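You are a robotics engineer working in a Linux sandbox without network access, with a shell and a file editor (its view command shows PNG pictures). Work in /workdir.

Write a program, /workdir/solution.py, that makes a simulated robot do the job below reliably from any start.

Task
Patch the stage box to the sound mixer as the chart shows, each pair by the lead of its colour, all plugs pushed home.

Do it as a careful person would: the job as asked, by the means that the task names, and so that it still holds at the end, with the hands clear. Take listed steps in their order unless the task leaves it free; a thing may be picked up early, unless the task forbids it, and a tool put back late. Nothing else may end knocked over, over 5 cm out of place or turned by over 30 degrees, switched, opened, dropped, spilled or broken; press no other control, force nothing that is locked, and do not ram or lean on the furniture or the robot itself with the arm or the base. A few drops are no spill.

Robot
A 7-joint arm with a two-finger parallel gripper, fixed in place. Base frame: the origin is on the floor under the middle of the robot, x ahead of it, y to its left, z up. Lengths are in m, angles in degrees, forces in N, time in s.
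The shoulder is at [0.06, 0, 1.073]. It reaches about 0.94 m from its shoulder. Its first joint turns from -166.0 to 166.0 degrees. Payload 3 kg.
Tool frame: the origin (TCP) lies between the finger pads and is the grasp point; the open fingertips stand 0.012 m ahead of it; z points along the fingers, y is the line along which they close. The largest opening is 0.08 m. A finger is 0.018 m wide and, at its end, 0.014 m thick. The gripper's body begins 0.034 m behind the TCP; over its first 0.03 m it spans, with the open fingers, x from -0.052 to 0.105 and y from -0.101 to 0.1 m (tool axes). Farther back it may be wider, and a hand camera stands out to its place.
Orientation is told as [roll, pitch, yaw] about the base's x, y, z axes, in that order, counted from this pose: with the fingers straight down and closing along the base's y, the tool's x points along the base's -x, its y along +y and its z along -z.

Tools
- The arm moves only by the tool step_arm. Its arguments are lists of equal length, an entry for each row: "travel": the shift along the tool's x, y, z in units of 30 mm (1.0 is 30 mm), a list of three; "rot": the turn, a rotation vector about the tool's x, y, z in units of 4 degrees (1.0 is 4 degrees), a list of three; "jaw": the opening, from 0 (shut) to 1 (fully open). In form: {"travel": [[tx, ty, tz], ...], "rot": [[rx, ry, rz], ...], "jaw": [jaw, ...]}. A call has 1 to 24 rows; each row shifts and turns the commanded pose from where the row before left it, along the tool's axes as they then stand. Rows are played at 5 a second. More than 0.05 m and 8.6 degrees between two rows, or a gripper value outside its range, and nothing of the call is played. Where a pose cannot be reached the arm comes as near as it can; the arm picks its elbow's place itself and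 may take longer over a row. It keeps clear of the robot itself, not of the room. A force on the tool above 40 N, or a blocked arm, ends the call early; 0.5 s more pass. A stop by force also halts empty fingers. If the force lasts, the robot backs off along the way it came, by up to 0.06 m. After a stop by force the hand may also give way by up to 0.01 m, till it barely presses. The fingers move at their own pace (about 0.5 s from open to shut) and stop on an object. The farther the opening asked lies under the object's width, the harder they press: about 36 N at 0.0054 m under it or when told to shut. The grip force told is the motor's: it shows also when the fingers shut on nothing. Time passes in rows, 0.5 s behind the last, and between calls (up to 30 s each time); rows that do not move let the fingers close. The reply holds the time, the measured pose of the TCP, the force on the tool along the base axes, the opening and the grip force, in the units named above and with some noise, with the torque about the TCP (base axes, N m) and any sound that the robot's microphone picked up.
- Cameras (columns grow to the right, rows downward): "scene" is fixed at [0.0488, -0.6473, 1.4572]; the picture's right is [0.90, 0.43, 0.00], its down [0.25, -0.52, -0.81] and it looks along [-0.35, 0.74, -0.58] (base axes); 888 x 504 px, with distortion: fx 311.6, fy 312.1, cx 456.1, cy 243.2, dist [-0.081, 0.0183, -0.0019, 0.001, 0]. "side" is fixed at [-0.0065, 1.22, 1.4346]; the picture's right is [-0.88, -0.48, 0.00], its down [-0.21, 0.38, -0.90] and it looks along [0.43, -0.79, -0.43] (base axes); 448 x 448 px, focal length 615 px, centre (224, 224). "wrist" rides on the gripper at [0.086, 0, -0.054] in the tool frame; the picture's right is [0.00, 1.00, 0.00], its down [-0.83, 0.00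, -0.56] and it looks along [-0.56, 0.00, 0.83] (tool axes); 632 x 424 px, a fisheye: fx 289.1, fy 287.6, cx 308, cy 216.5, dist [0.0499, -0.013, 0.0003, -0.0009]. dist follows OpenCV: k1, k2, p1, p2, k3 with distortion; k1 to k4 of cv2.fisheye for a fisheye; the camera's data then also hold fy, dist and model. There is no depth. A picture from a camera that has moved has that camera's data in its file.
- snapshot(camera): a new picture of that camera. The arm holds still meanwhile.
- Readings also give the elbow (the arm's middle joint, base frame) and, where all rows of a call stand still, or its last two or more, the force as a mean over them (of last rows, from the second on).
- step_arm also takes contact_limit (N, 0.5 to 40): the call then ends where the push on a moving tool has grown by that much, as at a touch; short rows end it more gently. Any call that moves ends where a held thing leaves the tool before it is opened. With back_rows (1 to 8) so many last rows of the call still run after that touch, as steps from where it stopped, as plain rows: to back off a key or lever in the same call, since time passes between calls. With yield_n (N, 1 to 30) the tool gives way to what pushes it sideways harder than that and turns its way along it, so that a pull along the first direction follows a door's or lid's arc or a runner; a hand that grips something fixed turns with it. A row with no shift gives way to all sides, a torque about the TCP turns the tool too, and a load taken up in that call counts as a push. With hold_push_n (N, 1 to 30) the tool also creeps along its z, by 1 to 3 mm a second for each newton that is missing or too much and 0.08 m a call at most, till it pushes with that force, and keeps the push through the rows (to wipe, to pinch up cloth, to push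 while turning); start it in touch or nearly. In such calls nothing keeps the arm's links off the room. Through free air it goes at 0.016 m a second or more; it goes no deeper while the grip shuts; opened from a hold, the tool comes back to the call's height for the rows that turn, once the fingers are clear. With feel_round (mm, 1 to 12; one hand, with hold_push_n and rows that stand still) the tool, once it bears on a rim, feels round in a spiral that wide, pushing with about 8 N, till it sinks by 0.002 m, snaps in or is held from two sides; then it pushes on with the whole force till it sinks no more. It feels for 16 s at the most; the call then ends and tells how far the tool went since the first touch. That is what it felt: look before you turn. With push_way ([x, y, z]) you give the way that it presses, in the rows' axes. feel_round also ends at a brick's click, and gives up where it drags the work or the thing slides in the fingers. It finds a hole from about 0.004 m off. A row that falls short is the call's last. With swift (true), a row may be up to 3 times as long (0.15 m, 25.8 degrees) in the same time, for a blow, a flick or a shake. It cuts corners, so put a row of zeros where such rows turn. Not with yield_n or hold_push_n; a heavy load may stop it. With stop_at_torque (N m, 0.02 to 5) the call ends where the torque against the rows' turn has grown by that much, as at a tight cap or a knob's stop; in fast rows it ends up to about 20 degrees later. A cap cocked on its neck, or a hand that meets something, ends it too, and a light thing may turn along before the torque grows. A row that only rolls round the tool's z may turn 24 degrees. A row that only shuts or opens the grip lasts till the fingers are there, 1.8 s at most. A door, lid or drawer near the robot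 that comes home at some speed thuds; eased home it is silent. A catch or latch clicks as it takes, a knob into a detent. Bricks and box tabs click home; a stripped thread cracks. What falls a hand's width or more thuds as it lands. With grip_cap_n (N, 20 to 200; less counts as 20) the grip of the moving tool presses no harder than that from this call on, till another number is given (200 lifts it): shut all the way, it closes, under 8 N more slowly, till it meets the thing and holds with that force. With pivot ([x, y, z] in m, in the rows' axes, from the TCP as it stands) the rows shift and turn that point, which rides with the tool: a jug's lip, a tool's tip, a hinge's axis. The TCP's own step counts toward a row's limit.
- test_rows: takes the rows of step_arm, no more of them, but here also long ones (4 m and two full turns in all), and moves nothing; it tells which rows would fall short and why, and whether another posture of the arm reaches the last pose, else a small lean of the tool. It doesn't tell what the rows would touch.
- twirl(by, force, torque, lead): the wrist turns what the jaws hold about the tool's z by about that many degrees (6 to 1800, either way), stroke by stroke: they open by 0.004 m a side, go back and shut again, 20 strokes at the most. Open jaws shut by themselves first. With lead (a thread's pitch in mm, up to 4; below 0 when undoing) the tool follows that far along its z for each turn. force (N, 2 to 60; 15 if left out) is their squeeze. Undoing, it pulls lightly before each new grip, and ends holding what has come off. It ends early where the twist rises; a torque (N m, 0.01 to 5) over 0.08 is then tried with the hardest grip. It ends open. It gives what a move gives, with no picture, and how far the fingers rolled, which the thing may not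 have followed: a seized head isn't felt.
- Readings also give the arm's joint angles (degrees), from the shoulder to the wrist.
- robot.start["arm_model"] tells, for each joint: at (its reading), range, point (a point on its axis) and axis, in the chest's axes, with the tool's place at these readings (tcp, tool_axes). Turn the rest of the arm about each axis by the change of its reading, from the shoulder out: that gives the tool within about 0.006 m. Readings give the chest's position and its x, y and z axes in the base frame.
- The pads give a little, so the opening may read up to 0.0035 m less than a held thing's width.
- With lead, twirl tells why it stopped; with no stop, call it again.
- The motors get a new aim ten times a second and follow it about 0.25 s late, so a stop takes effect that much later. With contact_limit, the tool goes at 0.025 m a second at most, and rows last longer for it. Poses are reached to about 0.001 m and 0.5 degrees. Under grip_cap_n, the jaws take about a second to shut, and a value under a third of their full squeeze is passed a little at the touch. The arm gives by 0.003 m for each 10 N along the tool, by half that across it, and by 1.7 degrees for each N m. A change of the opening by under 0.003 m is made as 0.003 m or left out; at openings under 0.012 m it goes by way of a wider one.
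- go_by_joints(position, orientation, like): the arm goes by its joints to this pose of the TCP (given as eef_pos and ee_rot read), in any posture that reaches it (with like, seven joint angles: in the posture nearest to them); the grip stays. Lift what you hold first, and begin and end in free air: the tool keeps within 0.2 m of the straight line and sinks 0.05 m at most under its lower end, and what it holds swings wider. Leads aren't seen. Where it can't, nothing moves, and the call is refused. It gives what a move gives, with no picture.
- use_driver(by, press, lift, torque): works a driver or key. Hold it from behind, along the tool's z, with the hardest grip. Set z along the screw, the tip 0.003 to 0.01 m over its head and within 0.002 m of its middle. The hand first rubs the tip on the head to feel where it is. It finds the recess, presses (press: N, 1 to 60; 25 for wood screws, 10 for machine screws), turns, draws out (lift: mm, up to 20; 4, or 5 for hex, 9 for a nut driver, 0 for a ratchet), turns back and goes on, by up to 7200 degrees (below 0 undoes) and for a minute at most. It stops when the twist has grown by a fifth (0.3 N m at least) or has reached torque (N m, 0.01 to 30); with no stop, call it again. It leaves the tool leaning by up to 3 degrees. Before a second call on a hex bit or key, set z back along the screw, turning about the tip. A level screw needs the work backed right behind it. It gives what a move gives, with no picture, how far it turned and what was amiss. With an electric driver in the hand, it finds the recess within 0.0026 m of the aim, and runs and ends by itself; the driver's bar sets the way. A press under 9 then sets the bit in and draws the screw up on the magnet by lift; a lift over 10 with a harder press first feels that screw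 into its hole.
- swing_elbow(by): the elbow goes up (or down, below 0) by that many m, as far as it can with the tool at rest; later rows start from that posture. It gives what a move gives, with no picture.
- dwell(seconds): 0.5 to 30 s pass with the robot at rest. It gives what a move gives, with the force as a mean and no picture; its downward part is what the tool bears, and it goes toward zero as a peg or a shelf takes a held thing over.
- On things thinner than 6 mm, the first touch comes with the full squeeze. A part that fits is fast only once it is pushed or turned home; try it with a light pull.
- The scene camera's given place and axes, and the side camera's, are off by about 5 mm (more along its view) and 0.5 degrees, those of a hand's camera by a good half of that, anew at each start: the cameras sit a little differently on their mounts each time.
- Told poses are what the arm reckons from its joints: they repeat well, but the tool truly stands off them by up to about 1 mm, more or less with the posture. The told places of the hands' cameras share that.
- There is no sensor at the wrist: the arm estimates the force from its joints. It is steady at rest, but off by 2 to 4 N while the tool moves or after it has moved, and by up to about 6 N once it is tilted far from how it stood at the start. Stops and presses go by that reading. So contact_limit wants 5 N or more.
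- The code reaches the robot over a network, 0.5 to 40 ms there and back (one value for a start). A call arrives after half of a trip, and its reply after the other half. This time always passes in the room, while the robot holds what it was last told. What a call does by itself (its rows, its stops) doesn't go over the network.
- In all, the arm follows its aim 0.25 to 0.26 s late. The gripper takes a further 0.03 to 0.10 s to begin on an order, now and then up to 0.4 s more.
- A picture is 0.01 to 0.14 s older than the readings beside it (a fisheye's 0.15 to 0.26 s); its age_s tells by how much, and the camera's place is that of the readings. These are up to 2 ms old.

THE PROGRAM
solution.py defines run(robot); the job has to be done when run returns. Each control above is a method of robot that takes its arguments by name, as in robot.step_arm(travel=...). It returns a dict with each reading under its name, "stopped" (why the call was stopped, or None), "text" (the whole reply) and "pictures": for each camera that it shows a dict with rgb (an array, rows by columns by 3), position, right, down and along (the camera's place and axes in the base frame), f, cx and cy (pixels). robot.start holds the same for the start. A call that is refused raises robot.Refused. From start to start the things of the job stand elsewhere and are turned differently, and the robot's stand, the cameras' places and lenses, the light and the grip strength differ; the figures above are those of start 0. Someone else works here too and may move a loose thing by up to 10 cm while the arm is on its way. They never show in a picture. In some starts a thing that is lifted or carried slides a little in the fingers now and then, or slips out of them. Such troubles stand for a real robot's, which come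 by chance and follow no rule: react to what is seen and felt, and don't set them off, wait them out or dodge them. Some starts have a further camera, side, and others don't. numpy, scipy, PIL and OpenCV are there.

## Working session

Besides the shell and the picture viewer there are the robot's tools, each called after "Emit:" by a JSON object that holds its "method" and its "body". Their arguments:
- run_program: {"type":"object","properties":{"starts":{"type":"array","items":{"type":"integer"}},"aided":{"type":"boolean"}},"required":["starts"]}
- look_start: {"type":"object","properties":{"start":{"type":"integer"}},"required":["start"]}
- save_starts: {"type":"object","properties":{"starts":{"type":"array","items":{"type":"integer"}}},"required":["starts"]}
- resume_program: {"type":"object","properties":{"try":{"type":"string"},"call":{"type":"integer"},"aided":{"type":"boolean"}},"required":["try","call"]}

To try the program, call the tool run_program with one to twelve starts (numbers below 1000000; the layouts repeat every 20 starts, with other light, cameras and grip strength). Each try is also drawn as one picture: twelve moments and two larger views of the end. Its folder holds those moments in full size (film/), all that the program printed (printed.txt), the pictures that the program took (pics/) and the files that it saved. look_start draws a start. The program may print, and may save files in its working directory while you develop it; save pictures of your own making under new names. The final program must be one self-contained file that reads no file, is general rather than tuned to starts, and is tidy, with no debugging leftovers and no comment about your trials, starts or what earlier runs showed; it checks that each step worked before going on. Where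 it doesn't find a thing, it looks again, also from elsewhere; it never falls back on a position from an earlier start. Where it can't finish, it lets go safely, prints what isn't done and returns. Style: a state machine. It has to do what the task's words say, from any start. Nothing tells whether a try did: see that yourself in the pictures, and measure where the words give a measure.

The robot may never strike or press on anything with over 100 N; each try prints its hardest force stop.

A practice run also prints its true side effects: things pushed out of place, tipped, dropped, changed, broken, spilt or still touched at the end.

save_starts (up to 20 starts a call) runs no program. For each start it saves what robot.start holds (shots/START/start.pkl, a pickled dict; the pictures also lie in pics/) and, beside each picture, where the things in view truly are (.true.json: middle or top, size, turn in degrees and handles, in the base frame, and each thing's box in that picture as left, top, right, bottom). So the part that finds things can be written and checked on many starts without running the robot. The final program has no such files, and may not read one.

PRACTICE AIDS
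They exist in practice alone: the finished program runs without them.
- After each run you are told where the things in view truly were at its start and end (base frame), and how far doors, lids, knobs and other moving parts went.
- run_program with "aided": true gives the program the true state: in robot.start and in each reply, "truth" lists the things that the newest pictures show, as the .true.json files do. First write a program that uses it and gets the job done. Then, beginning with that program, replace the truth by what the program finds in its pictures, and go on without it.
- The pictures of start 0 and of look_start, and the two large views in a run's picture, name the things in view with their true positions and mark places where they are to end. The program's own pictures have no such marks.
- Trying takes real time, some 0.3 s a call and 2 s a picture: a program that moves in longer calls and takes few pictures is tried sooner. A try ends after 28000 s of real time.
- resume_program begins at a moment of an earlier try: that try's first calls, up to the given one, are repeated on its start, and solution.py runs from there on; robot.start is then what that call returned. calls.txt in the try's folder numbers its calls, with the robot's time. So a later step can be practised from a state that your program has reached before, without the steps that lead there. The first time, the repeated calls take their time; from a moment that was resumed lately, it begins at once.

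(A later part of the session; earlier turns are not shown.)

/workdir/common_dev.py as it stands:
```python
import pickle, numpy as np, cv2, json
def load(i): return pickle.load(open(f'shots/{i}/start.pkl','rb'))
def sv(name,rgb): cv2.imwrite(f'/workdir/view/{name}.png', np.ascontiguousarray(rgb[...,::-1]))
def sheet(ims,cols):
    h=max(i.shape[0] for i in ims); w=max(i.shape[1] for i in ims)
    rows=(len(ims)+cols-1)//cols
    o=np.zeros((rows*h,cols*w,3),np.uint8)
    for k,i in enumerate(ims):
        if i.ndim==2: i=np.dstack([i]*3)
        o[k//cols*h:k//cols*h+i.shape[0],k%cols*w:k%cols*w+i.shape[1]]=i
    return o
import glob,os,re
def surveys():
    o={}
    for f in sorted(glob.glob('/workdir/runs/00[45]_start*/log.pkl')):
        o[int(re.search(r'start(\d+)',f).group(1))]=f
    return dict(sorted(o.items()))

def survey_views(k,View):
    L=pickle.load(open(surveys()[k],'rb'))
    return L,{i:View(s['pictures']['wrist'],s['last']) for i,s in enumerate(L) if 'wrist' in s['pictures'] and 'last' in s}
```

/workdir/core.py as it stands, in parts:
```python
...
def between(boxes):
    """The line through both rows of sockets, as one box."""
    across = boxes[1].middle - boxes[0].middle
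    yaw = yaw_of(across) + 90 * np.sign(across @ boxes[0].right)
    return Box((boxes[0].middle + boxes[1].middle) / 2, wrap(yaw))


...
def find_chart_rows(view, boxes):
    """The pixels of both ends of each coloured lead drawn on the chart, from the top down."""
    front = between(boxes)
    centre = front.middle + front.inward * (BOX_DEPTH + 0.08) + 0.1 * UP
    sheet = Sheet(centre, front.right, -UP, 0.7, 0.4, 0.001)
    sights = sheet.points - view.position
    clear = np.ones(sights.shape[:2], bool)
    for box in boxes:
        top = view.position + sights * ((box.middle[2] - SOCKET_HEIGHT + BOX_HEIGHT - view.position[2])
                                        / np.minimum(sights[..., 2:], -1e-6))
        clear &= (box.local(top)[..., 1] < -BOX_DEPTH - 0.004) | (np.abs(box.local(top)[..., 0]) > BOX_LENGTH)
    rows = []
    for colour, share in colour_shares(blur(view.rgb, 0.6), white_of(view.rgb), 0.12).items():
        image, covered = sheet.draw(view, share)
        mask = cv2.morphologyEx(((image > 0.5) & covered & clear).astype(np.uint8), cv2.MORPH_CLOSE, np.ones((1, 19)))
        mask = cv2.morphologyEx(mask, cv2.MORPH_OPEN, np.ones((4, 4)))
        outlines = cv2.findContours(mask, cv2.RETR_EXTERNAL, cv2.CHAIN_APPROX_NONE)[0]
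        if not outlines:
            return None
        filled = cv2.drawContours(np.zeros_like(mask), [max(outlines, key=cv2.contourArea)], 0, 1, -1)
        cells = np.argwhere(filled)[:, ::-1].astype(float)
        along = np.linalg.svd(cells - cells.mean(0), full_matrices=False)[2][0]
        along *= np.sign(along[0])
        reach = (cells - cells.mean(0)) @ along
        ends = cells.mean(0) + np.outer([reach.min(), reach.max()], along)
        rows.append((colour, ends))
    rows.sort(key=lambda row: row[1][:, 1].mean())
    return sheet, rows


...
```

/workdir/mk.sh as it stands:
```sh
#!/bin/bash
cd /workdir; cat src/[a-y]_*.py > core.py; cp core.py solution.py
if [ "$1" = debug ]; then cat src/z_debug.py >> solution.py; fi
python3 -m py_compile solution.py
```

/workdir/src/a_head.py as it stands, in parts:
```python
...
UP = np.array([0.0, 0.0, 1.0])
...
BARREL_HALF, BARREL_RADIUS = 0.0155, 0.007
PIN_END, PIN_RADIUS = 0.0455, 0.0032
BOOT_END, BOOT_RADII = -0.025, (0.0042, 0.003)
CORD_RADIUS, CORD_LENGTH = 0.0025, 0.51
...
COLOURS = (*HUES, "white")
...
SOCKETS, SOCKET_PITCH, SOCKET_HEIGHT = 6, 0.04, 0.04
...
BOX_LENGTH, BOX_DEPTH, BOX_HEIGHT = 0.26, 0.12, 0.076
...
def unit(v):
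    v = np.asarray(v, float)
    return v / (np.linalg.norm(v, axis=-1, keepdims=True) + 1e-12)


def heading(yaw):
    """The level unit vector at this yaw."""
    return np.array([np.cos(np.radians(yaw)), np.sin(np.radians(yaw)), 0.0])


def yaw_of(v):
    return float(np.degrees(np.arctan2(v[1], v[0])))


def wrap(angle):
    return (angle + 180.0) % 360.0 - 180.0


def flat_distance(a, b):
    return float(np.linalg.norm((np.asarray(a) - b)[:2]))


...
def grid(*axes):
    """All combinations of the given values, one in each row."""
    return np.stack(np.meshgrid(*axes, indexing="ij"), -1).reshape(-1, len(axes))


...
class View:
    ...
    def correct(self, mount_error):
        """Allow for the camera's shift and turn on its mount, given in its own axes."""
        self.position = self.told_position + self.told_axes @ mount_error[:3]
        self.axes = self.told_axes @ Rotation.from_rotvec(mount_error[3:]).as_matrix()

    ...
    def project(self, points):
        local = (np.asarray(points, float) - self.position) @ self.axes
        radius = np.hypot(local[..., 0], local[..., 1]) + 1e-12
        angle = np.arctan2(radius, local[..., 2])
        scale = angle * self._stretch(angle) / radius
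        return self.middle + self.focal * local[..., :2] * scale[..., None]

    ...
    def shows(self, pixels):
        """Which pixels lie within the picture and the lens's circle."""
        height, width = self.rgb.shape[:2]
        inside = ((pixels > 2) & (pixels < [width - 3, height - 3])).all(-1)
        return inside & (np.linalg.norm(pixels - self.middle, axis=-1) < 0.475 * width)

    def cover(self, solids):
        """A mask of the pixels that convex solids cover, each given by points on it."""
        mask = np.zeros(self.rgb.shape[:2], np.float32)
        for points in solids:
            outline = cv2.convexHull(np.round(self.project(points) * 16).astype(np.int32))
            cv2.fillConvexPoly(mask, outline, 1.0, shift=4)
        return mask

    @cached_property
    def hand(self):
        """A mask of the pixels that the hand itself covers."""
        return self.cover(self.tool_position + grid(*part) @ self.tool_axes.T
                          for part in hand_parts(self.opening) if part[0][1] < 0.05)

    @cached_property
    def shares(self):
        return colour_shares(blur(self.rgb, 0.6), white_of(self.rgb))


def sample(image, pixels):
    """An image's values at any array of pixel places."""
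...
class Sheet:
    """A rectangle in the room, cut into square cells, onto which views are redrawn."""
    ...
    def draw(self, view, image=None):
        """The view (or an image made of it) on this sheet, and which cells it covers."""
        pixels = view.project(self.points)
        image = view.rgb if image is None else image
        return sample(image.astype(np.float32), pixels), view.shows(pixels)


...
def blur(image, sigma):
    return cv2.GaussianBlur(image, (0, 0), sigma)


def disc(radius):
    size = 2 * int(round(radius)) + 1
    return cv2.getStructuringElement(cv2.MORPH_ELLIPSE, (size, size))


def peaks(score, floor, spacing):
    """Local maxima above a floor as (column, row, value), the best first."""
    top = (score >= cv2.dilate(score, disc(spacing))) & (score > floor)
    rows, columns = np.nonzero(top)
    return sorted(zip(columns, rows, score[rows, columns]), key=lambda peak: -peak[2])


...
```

```bash
cd /workdir && python3 - <<'E'
s=open('src/c_chart.py').read()
s=s.replace('''        mask = cv2.morphologyEx(((image > 0.5) & covered & clear).astype(np.uint8), cv2.MORPH_CLOSE, np.ones((1, 19)))
        mask = cv2.morphologyEx(mask, cv2.MORPH_OPEN, np.ones((4, 4)))
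''','''        mask = cv2.morphologyEx(((image > 0.5) & covered & clear).astype(np.uint8), cv2.MORPH_OPEN, np.ones((3, 3)))
        mask = cv2.morphologyEx(mask, cv2.MORPH_CLOSE, np.ones((1, 41)))
''')
open('src/c_chart.py','w').write(s)
E
cat > src/d_plugs.py <<'E'
# --------------------------------------------------------------------------
# The plugs
# --------------------------------------------------------------------------

@dataclass(eq=False)
class Plug:
    """A plug, placed by the middle of its barrel and the way its pin points."""
    colour: str
    centre: np.ndarray
    axis: np.ndarray
    score: float = 0.0

    @property
    def yaw(self):
        return yaw_of(self.axis)

    @property
    def slope(self):
        return float(np.degrees(np.arcsin(self.axis[2])))

    def point(self, along):
        return self.centre + np.multiply.outer(along, self.axis)

    def spine(self):
        """Points along the plug and its radius at each."""
        along = np.linspace(BOOT_END, PIN_END, 15)
        return self.point(along), np.where(np.abs(along) <= BARREL_HALF, BARREL_RADIUS, PIN_RADIUS)

    def solid(self, start, end, radius):
        """Points round both ends of a stretch of the plug."""
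        side = unit(np.cross(self.axis, UP))
        angles = np.linspace(0, 2 * np.pi, 12, endpoint=False)
        rim = radius * (np.outer(np.cos(angles), side) + np.outer(np.sin(angles), np.cross(side, self.axis)))
        return np.concatenate([self.point(start) + rim, self.point(end) + rim])


class TableMap:
    """A view redrawn as seen from above, with what each cell seems to show."""

    def __init__(self, view, sheet, hidden):
        self.sheet, self.view = sheet, view
        rgb, covered = sheet.draw(view)
        self.seen = covered & (sheet.draw(view, hidden)[0] < 0.5)
        self.shares = {colour: sheet.draw(view, share)[0] * self.seen for colour, share in view.shares.items()}
        self.coloured = np.max(list(self.shares.values()), 0)
        light = rgb.max(-1)
        coarse = cv2.resize(np.clip(light, 0, 255).astype(np.uint8), None, fx=0.5, fy=0.5, interpolation=cv2.INTER_AREA)
        table = cv2.resize(cv2.medianBlur(coarse, 21), light.shape[::-1]).astype(np.float32)
        self.ratio = (light + 4) / (table + 4)
        plain = (1 - self.coloured) * self.seen
        self.shares["white"] = plain * np.clip((self.ratio - 0.75) / 0.4, 0, 1)
        self.black = self.seen * np.clip((0.8 - self.ratio) / 0.35, 0, 1)
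        self.metal = cv2.dilate(plain * np.clip((np.abs(self.ratio - 1) - 0.06) / 0.25, 0, 1), disc(1))

    def likeness(self, colour, centres, yaws):
        """How much plugs with these places and yaws (arrays of equal shape) look like being there."""
        forward = np.stack([np.cos(np.radians(yaws)), np.sin(np.radians(yaws)), 0 * yaws], -1)
        ahead = np.stack([forward @ self.sheet.right, forward @ self.sheet.down], -1) * 0.001 / self.sheet.cell
        aside = ahead[..., ::-1] * [-1, 1]
        cells = self.sheet.cells(centres)

        def values(image, along, across):
            spots = grid(along, across)
            return sample(image, cells[..., None, :] + spots[:, :1] * ahead[..., None, :]
                          + spots[:, 1:] * aside[..., None, :])

        share = self.shares[colour]
        body = values(share, np.linspace(-13, 13, 7), [-4.5, 0, 4.5]).mean(-1)
        around = (values(share, [-10, 0, 10], [-10.5, 10.5]).mean(-1)
                  + values(share, [-20, 20], [-6, 6]).mean(-1)) / 2
        boot = values(self.black, [-19, -21, -23], [-1, 1]).mean(-1)
        pin = values(self.metal, np.linspace(20, 43, 7), [0]).mean(-1)
        beside_pin = values(self.metal, [25, 32, 39], [-9, 9]).mean(-1)
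        cord = values(share, [-29, -32, -35], [-1.5, 0, 1.5]).max(-1)
        stray = values(share, [22, 26], [0]).mean(-1)
        if colour == "white":
            blemish = values(np.maximum(self.black, self.coloured), np.linspace(-12, 12, 9), [-3, 0, 3]).mean(-1)
            return (np.clip(body + 0.3 - 0.3 * around, 0, 1) * np.sqrt(boot * pin) * (0.6 + 0.4 * cord)
                    - 0.15 * beside_pin - blemish - 0.2 * stray)
        return (body - 0.5 * around) * (0.35 + 0.3 * boot + 0.15 * pin + 0.2 * cord - 0.2 * stray)

    def find_plugs(self, colour):
        """The plugs of a colour that lie on the table, the surest first."""
        if colour == "white":
            boots = peaks(blur(self.black, 2.0) - blur(self.black, 7.0), 0.15, 5)[:60]
            spots = np.array([self.sheet.point(column, row) for column, row, _ in boots]).reshape(-1, 1, 3)
            yaws = np.tile(np.arange(0.0, 360, 5), (len(spots), 1))
            centres = spots + 0.0205 * np.array([heading(yaw) for yaw in np.arange(0.0, 360, 5)])
        else:
            barrels = peaks(blur(self.shares[colour], 5.0), 0.45, 8)[:20]
            spots = np.array([self.sheet.point(column, row) for column, row, _ in barrels]).reshape(-1, 1, 3)
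            yaws = np.tile(np.arange(0.0, 360, 10), (len(spots), 1))
            centres = np.repeat(spots, yaws.shape[1], 1)
        if len(spots) == 0:
            return []
        scores = self.likeness(colour, centres, yaws)
        plugs = []
        for k in np.argsort(-scores.max(1))[:6]:
            half_turns = np.abs(wrap(yaws[k] - yaws[k, scores[k].argmax()])) > 90
            for best in (scores[k].argmax(), (scores[k] - 9 * ~half_turns).argmax()):
                plugs.append(self.settle(colour, centres[k, best], yaws[k, best]))
        return distinct(plugs)

    def settle(self, colour, centre, yaw):
        """The best fitting plug near a guess."""
        steps = grid(*[(-2, -1, 0, 1, 2)] * 3)
        for size in (2.0, 1.0, 0.5):
            centres = centre + 0.001 * size * steps * [1, 1, 0]
            yaws = yaw + 2 * size * steps[:, 2]
            scores = self.likeness(colour, centres, yaws) - 1e-4 * np.abs(steps).sum(1)
            centre, yaw = centres[scores.argmax()], yaws[scores.argmax()]
        return Plug(colour, centre, heading(yaw), float(scores.max()))


def distinct(plugs, spacing=0.022):
    """The plugs in order of their scores, without those that repeat a better one."""
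    kept = []
    for plug in sorted(plugs, key=lambda plug: -plug.score):
        if all(flat_distance(plug.centre, other.centre) > spacing for other in kept):
            kept.append(plug)
    return kept


def outline_of(plug, eye):
    """Points on the plug's outline as seen from `eye`, the outline's direction and a weight for each."""
    def frame(along):
        sight = eye - plug.point(along)
        towards = sight - (sight @ plug.axis) * plug.axis
        return unit(towards), np.cross(plug.axis, unit(towards)), np.linalg.norm(towards), sight @ plug.axis

    towards, side, distance, _ = frame(0.0)
    points, tangents, weights = [], [], []

    def flanks(alongs, radius, weight):
        tilt = min(radius / distance, 0.9)
        for along, sign in itertools.product(alongs, (-1, 1)):
            points.append(plug.point(along) + radius * (tilt * towards + sign * np.sqrt(1 - tilt ** 2) * side))
            tangents.append(plug.axis)
            weights.append(weight)

    def arc(along, radius, angles, weight):
        for angle in np.radians(angles):
            points.append(plug.point(along) + radius * (np.cos(angle) * towards + np.sin(angle) * side))
            tangents.append(np.cos(angle) * side - np.sin(angle) * towards)
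            weights.append(weight)

    flanks(np.linspace(-0.014, 0.014, 9), BARREL_RADIUS, 1.0)
    flanks(np.linspace(0.031, 0.042, 4), PIN_RADIUS, 0.4)
    flanks([-0.023, -0.020], np.mean(BOOT_RADII), 0.3)
    arc(BARREL_HALF, BARREL_RADIUS, [-65, -50, -35, 35, 50, 65], 1.0)
    arc(-BARREL_HALF, BARREL_RADIUS, [115, 125, 135, 225, 235, 245], 1.0)
    arc(PIN_END, PIN_RADIUS, [-45, -20, 0, 20, 45], 0.7)
    arc(BOOT_END, CORD_RADIUS, [-30, 0, 30], 0.7)
    return np.array(points), np.array(tangents), np.array(weights)


def fit_plug(guess, views, slack):
    """Move a plug till its outline lies on the edges in the views.

    `slack` is how far the guess may be off: along the plug, sideways, up, in yaw and in slope.
    The result's score is the share of the outline that has an edge under it.
    """
    side = unit(np.cross(UP, guess.axis))
    up = np.cross(guess.axis, side)
    offsets = np.arange(-8, 8.01, 0.25)

    def moved(x):
        shift, turn = (x * slack)[:3], np.radians((x * slack)[3:])
        return Plug(guess.colour, guess.centre + shift @ [guess.axis, side, up],
                    unit(guess.axis + turn @ [side, up]))

    def edges(view, plug):
        points, tangents, weights = outline_of(plug, view.position)
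        pixels = view.project(points)
        normals = unit(view.project(points + 1e-4 * tangents) - pixels)[:, ::-1] * [-1, 1]
        profile = sample(view.tones, pixels[:, None] + offsets[:, None] * normals[:, None])
        strength = np.linalg.norm(np.gradient(profile, 0.25, axis=1), axis=-1)
        usable = view.shows(pixels) & (sample(view.fingers, pixels) < 0.5)
        return pixels, normals, strength, weights * usable

    x = np.zeros(5)
    support = 0.0
    for reach in (3.5, 3.5, 2.5, 2.0, 1.5, 1.2, 1.0, 1.0):
        lhs, rhs, support = np.eye(5), -x, []
        for view in views:
            pixels, normals, strength, weights = edges(view, moved(x))
            pull = strength ** 3 * np.exp(-0.5 * (offsets / reach) ** 2) + 1e-12
            miss = pull @ offsets / pull.sum(1)
            clarity = np.clip((strength * np.exp(-0.5 * (offsets / reach) ** 2)).max(1) / 0.12, 0, 1)
            slopes = np.stack([((view.project(outline_of(moved(x + step), view.position)[0]) - pixels)
                                * normals).sum(1) / 0.01 for step in 0.01 * np.eye(5)], 1)
            trust = weights * clarity / (0.3 + (miss / reach) ** 2)
            lhs += slopes.T @ (slopes * trust[:, None])
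            rhs = rhs + slopes.T @ (miss * trust)
            support.append(weights @ clarity / max(weights.sum(), 1.0))
        x = x + np.linalg.solve(lhs, rhs)
    plug = moved(x)
    plug.score = float(np.min(support))
    return plug


E
python3 - <<'E'
s=open('/workdir/src/a_head.py').read()
s=s.replace('''    @cached_property
    def shares(self):''','''    @cached_property
    def fingers(self):
        """Like `hand`, but a little smaller, so that the flanks of a held plug lie outside it."""
        return cv2.erode(self.hand, np.ones((1, 11)))

    @cached_property
    def tones(self):
        """The picture on a scale where an edge is as strong in shadow as in light."""
        return blur(np.log(self.rgb.astype(np.float32) + 25), 0.6)

    @cached_property
    def shares(self):''')
open('/workdir/src/a_head.py','w').write(s)
E
./mk.sh; cat > t9.py <<'E'
from common_dev import *
from core import *
import time,sys
CAL=pickle.load(open('cal.pkl','rb'))
ims=[]
for k in CAL:
    L,V=survey_views(k,View); boxes,e=CAL[k]
    for v in V.values(): v.correct(e)
    f=between(boxes); t=time.time()
    maps=[]
    for i in (6,7,8):
        v=V[i]
        c=f.middle-0.12*f.inward+(BARREL_RADIUS-SOCKET_HEIGHT)*UP; c=c+f.right*((v.position-c)@f.right)
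        hidden=np.maximum(v.hand,v.cover(b.middle+grid([x,x+.026],[0,BOX_DEPTH],[-SOCKET_HEIGHT,BOX_HEIGHT-SOCKET_HEIGHT])@[b.right,b.inward,UP] for b in boxes for x in np.arange(-.13,.12,.026)))
        maps.append(TableMap(v,Sheet(c,f.right,-f.inward,0.56,0.4,0.001),hidden))
    out=[]
    T=[x for x in L[7]['truth']+L[6]['truth']+L[8]['truth'] if 'plug' in x['name']]
    for col in COLOURS:
        P=distinct([p for m in maps for p in m.find_plugs(col)])
        errs=[]
        for p in P[:2]:
            tt=[x for x in T if x['name'].startswith(col)]
            errs.append(min(np.linalg.norm((np.array(x['centre'])-p.point(0.0105))[:2]) for x in tt)*1000 if tt else -1)
        out.append(f"{col[0]} "+"/".join(f"{p.score:.2f}"[1:] for p in P[:3])+" e"+",".join(f"{x:.0f}" for x in errs))
    print(k,' | '.join(out),round(time.time()-t,1))
E
python3 t9.py
```

```text
0 r .00/.00 e5,5 | o .00/.98/.38 e-1,-1 | y .00/.99 e6,6 | g .00/.99 e6,6 | b .00/.00 e5,7 | w .97/.95/.70 e7,5 0.9
1 r .00/.00 e4,3 | o .00/.99/.29 e-1,-1 | y .00/.00/.28 e3,3 | g .00/.00 e4,3 | b .00/.99/.40 e3,3 | w .93/.77/.71 e2,4 0.8
2 r .00/.00 e3,3 | o .00/.00/.29 e-1,-1 | y .00/.97/.48 e6,5 | g .99/.99 e3,2 | b .00/.00 e4,3 | w .99/.99/.66 e4,4 0.9
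3 r .00/.99/.37 e5,2 | o .00/.99 e-1,-1 | y .00/.98 e1,2 | g .00/.00 e3,3 | b .00/.00/.38 e2,4 | w .99/.99/.72 e1,3 0.9
4 r .00/.97 e4,1 | o .00/.00/.39 e-1,-1 | y .00/.99/.33 e4,5 | g .00/.98 e2,4 | b .00/.99 e4,3 | w .99/.97/.81 e4,6 0.9
5 r .00/.99/.32 e3,2 | o .00/.99 e-1,-1 | y .00/.98/.35 e5,5 | g .00/.99 e3,2 | b .00/.96 e4,5 | w .98/.97/.65 e4,2 0.9
6 r .00/.00 e5,4 | o .00/.99 e-1,-1 | y .00/.00/.50 e6,3 | g .00/.00 e5,4 | b .00/.00 e3,3 | w .99/.97/.69 e8,4 0.9
7 r .99/.99/.42 e1,4 | o .00/.97/.42 e-1,-1 | y .97/.97/.47 e2,3 | g .99/.99 e1,2 | b .00/.91/.43 e3,2 | w .95/.76/.62 e2,4 1.0
8 r .00/.00 e5,1 | o .00/.96 e-1,-1 | y .00/.00 e3,1 | g .00/.00 e1,5 | b .00/.00/.32 e2,1 | w .00/.98/.64 e1,3 0.9
9 r .00/.99 e3,4 | o .00/.98/.45 e-1,-1 | y .00/.00 e3,3 | g .99/.99 e3,5 | b .00/.00/.38 e3,5 | w .99/.99/.66 e4,2 0.8
10 r .99/.98/.52 e2,3 | o .00/.95/.32 e-1,-1 | y .00/.99/.26 e2,2 | g .97/.96 e2,4 | b .00/.97/.34 e2,3 | w .97/.82/.68 e4,3 0.9
13 r .97/.97 e1,3 | o .00/.95/.39 e-1,-1 | y .99/.92/.50 e2,4 | g .99/.94 e2,2 | b .99/.96 e2,5 | w .79/.75/.74 e1,60 0.9
14 r .98/.97/.43 e7,4 | o .00/.99 e-1,-1 | y .00/.88 e4,8 | g .00/.99/.51 e2,7 | b .00/.98/.32 e6,2 | w .99/.96/.64 e2,6 0.8
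15 r .00/.99 e3,4 | o .00/.98 e-1,-1 | y .00/.00 e3,1 | g .99/.89 e3,0 | b .97/.96 e2,2 | w .95/.95/.68 e1,3 0.9
17 r .00/.99 e5,3 | o .00/.99/.40 e-1,-1 | y .00/.98/.43 e5,4 | g .00/.00 e5,1 | b .00/.98/.35 e4,4 | w .98/.91/.76 e6,3 0.9
18 r .00/.98/.40 e3,1 | o .00/.99/.33 e-1,-1 | y .00/.85/.40 e4,2 | g .99/.98 e4,3 | b .00/.98/.35 e2,3 | w .89/.81/.63 e2,1 0.9
19 r .00/.99 e4,3 | o .00/.95 e-1,-1 | y .00/.98/.46 e1,5 | g .00/.00 e3,3 | b .00/.99 e0,3 | w .97/.97/.79 e5,1 0.9
```

```bash
cd /workdir && cat > t10.py <<'E'
from common_dev import *
from core import *
import time,sys
CAL=pickle.load(open('cal.pkl','rb'))
ims=[]
for k in CAL:
    L,V=survey_views(k,View); boxes,e=CAL[k]
    for v in V.values(): v.correct(e)
    f=between(boxes); P=[]
    for i in (6,7,8):
        v=V[i]
        c=f.middle-0.12*f.inward+(BARREL_RADIUS-SOCKET_HEIGHT)*UP; c=c+f.right*((v.position-c)@f.right)
        hidden=np.maximum(v.hand,v.cover(b.middle+grid([x,x+.026],[0,BOX_DEPTH],[-SOCKET_HEIGHT,BOX_HEIGHT-SOCKET_HEIGHT])@[b.right,b.inward,UP] for b in boxes for x in np.arange(-.13,.12,.026)))
        m=TableMap(v,Sheet(c,f.right,-f.inward,0.56,0.4,0.001),hidden)
        for p in m.find_plugs('white'): p.v=v; P.append(p)
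    P=distinct(P)
    print(k,[round(p.score,2) for p in P[:4]],end='; ')
    if k in (0,1,4,7,10,13,17,18,19):
      for p in P[:4]:
        s=Sheet(p.point(0.005),p.axis,np.cross(p.axis,UP),0.12,0.05,0.0005)
        im=np.clip(s.draw(p.v)[0],0,255).astype(np.uint8); cv2.putText(im,f"{k} {p.score:.2f}",(2,12),0,0.45,(255,0,0)); ims.append(im)
sv('a',sheet(ims,4))
E
python3 t10.py
```

```text
0 [0.97, 0.95, 0.7, 0.58]; 1 [0.93, 0.77, 0.71, 0.62]; 2 [0.99, 0.99, 0.66, 0.63]; 3 [0.99, 0.99, 0.72, 0.64]; 4 [0.99, 0.97, 0.81, 0.64]; 5 [0.98, 0.97, 0.65, 0.65]; 6 [0.99, 0.97, 0.69, 0.64]; 7 [0.95, 0.76, 0.62, 0.51]; 8 [1.0, 0.98, 0.64, 0.59]; 9 [0.99, 0.99, 0.66, 0.5]; 10 [0.97, 0.82, 0.68, 0.67]; 13 [0.79, 0.75, 0.74, 0.73]; 14 [0.99, 0.96, 0.64, 0.64]; 15 [0.95, 0.95, 0.68, 0.64]; 17 [0.98, 0.91, 0.76, 0.65]; 18 [0.89, 0.81, 0.63, 0.62]; 19 [0.97, 0.97, 0.79, 0.64]; 
```

View /workdir/view/a.png

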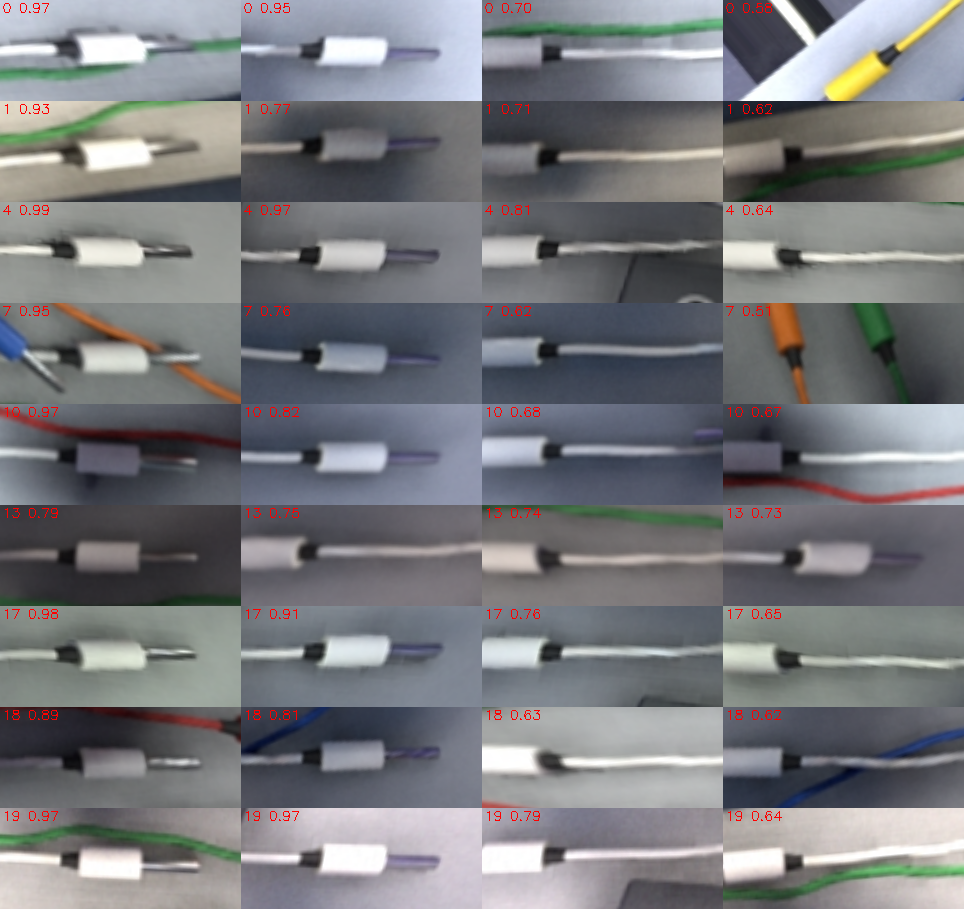

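```bash
cd /workdir && python3 - <<'E'
s=open('src/d_plugs.py').read()
old=s[s.index('        beside_pin = values'):s.index('        return (body - 0.5 * around)')]
new='''        cord = values(share, [-29, -32, -35], [-1.5, 0, 1.5]).max(-1)
        stray = values(share, [22, 26], [0]).mean(-1)
        if colour == "white":
            shoulders = values(share, np.linspace(-12, 12, 7), [-5, 5]).mean(-1)
            blemish = values(np.maximum(self.black, self.coloured), np.linspace(-12, 12, 9), [-3, 0, 3]).mean(-1)
            endless = values(share, [22, 28, 34, 40, 52, 58], [0]).mean(-1)
            return (np.clip(0.45 + 1.8 * (shoulders - around), 0, 1) * np.sqrt(boot) * (0.6 + 0.2 * pin + 0.2 * cord)
                    - blemish - 0.8 * np.clip(endless - 0.6, 0, 1))
'''
s=s.replace(old,new)
s=s.replace('''self.shares["white"] = plain * np.clip((self.ratio - 0.75) / 0.4, 0, 1)''','''self.shares["white"] = plain * np.clip((self.ratio - 0.82) / 0.36, 0, 1)''')
s=s.replace('''        if all(flat_distance(plug.centre, other.centre) > spacing for other in kept):''','''        if all(flat_distance(plug.centre, other.centre) > spacing
               and flat_distance(plug.point(BOOT_MIDDLE), other.point(BOOT_MIDDLE)) > 0.008 for other in kept):''')
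s=s.replace("def distinct(plugs, spacing=0.022)","def distinct(plugs, spacing=0.012)")
s=s.replace("centres = spots + 0.0205 *","centres = spots - BOOT_MIDDLE *")
open('src/d_plugs.py','w').write(s)
s=open('src/a_head.py').read()
s=s.replace("BOOT_END, BOOT_RADII = -0.025,","BOOT_END, BOOT_MIDDLE, BOOT_RADII = -0.025, -0.0205,")
open('src/a_head.py','w').write(s)
E
./mk.sh; python3 t10.py; echo; python3 t9.py | cut -c1-150 | grep -o 'w .*' | tr '\n' ';'
```

```text
0 [1.0, 0.98, 0.87, 0.78]; 1 [1.0, 0.94, 0.83, 0.75]; 2 [1.0, 1.0, 0.89, 0.84]; 3 [1.0, 1.0, 0.84, 0.8]; 4 [1.0, 1.0, 0.79, 0.75]; 5 [1.0, 1.0, 0.86, 0.85]; 6 [1.0, 1.0, 0.84, 0.81]; 7 [1.0, 0.92, 0.8, 0.76]; 8 [1.0, 1.0, 0.78, 0.69]; 9 [1.0, 1.0, 0.76, 0.76]; 10 [1.0, 0.94, 0.81, 0.8]; 13 [0.97, 0.97, 0.77, 0.75]; 14 [1.0, 1.0, 0.84, 0.8]; 15 [0.99, 0.98, 0.83, 0.78]; 17 [1.0, 0.97, 0.83, 0.78]; 18 [0.99, 0.94, 0.83, 0.77]; 19 [1.0, 0.99, 0.79, 0.77]; 
w .00/.98/.87 e6,5 0.8;w .00/.94/.83 e1,4 0.7;w .00/.00/.89 e4,4 0.7;w .00/.00/.84 e1,3 0.7;w .00/.00/.79 e3,5 0.7;w .00/.00/.86 e3,4 0.7;w .00/.00/.84 e8,3 0.7;w .00/.92/.80 e2,3 0.8;w .00/.00/.78 e2,2 0.7;w .00/.00/.76 e5,5 0.7;w .00/.94/.81 e3,3 0.7;w .97/.97/.77 e60,2 0.8;w .00/.00/.84 e2,5 0.7;w .99/.98/.83 e3,1 0.7;w .00/.97/.83 e5,3 0.8;w .99/.94/.83 e2,0 0.8;w .00/.99/.79 e6,1 0.7;
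```

```bash
cd /workdir && python3 t10.py >/dev/null
```

```text
(no output)
```

View /workdir/view/a.png

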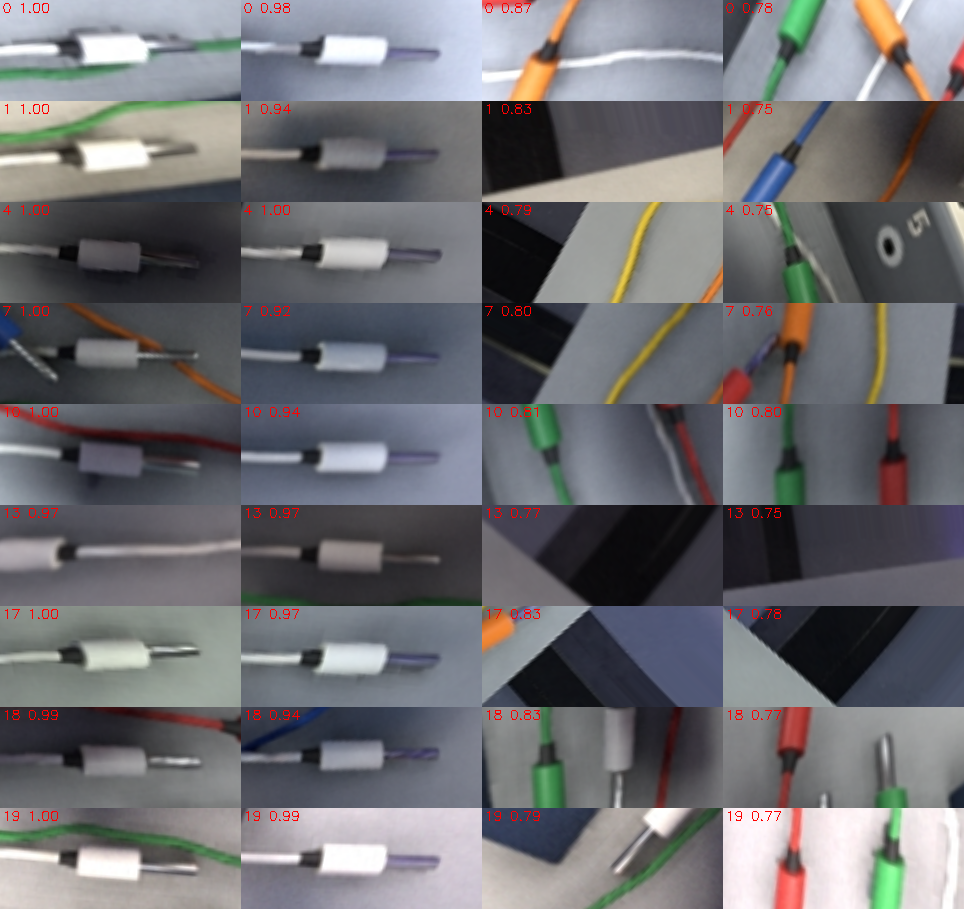

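```bash
cd /workdir && python3 - <<'E'
s=open('src/d_plugs.py').read()
old=s[s.index('        share = self.shares[colour]\n'):s.index('    def find_plugs')]
new='''        share = self.shares[colour]
        barrel = np.linspace(-12, 12, 7)
        boot = values(self.black, [-19, -21, -23], [-1, 1]).mean(-1)
        pin = values(self.metal, np.linspace(20, 43, 7), [0]).mean(-1)
        cord = values(share, [-29, -32, -35], [-1.5, 0, 1.5]).max(-1)
        if colour != "white":
            body = values(share, barrel * 1.08, [-4.5, 0, 4.5]).mean(-1)
            around = values(share, [-10, 0, 10], [-10.5, 10.5]).mean(-1) + values(share, [-20, 20], [-6, 6]).mean(-1)
            stray = values(share, [22, 26], [0]).mean(-1)
            return (body - 0.25 * around) * (0.35 + 0.3 * boot + 0.15 * pin + 0.2 * cord - 0.2 * stray)
        left, inner_left, middle, inner_right, right = (values(self.ratio, barrel, [t]) for t in (-10, -5, 0, 5, 10))
        flanks = np.minimum(*(np.clip(0.3 + (inner - outer) / 0.1, 0, 1).mean(-1)
                              for inner, outer in ((inner_left, left), (inner_right, right))))
        ridge = (middle - np.maximum(inner_left, inner_right)).mean(-1) / np.maximum(middle.mean(-1) - 0.9, 0.2)
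        blemish = values(np.maximum(self.black, self.coloured), barrel * 1.08, [-3, 0, 3]).mean(-1)
        spread = np.minimum(*(values(self.black, [-21], [t])[..., 0] for t in (-9, 9)))
        endless = values(share, [22, 28, 34, 40, 52, 58], [0]).mean(-1)
        return (np.sqrt(flanks * boot) * (0.4 + 0.4 * pin + 0.2 * cord) - blemish - 0.5 * spread
                - np.clip(ridge - 0.2, 0, 1) - 0.8 * np.clip(endless - 0.6, 0, 1))

'''
s=s.replace(old,new)
open('src/d_plugs.py','w').write(s)
E
./mk.sh; python3 t10.py; echo; python3 t9.py | cut -c1-150 | grep -o 'w .*' | tr '\n' ';'
```

```text
0 [1.0, 0.97, 0.53, 0.5]; 1 [0.99, 0.89, 0.52, 0.47]; 2 [1.0, 1.0, 0.56, 0.56]; 3 [1.0, 1.0, 0.65, 0.53]; 4 [1.0, 1.0, 0.55, 0.49]; 5 [1.0, 1.0, 0.55, 0.54]; 6 [1.0, 1.0, 0.58, 0.58]; 7 [1.0, 0.85, 0.52, 0.51]; 8 [1.0, 1.0, 0.51, 0.49]; 9 [1.0, 1.0, 0.59, 0.51]; 10 [0.98, 0.89, 0.54, 0.5]; 13 [0.94, 0.85, 0.54, 0.51]; 14 [1.0, 1.0, 0.54, 0.53]; 15 [0.98, 0.97, 0.51, 0.48]; 17 [1.0, 0.94, 0.51, 0.51]; 18 [0.97, 0.87, 0.55, 0.53]; 19 [1.0, 0.98, 0.53, 0.5]; 
w .00/.97/.53 e5,5 0.8;w .99/.89/.52 e1,4 0.7;w .00/.00/.56 e5,4 0.7;w .00/.00/.65 e1,3 0.7;w .00/.00/.55 e3,5 0.8;w .00/.00/.55 e3,4 0.7;w .00/.00/.58 e8,3 0.7;w .00/.85/.52 e2,3 0.8;w .00/.00/.51 e2,2 0.7;w .00/.00/.59 e5,5 0.7;w .98/.89/.54 e3,3 0.7;w .94/.85/.54 e1,5 0.8;w .00/.00/.54 e3,5 0.7;w .98/.97/.51 e3,1 0.7;w .00/.94/.51 e5,3 0.7;w .97/.87/.55 e3,1 0.7;w .00/.98/.53 e5,1 0.7;
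```

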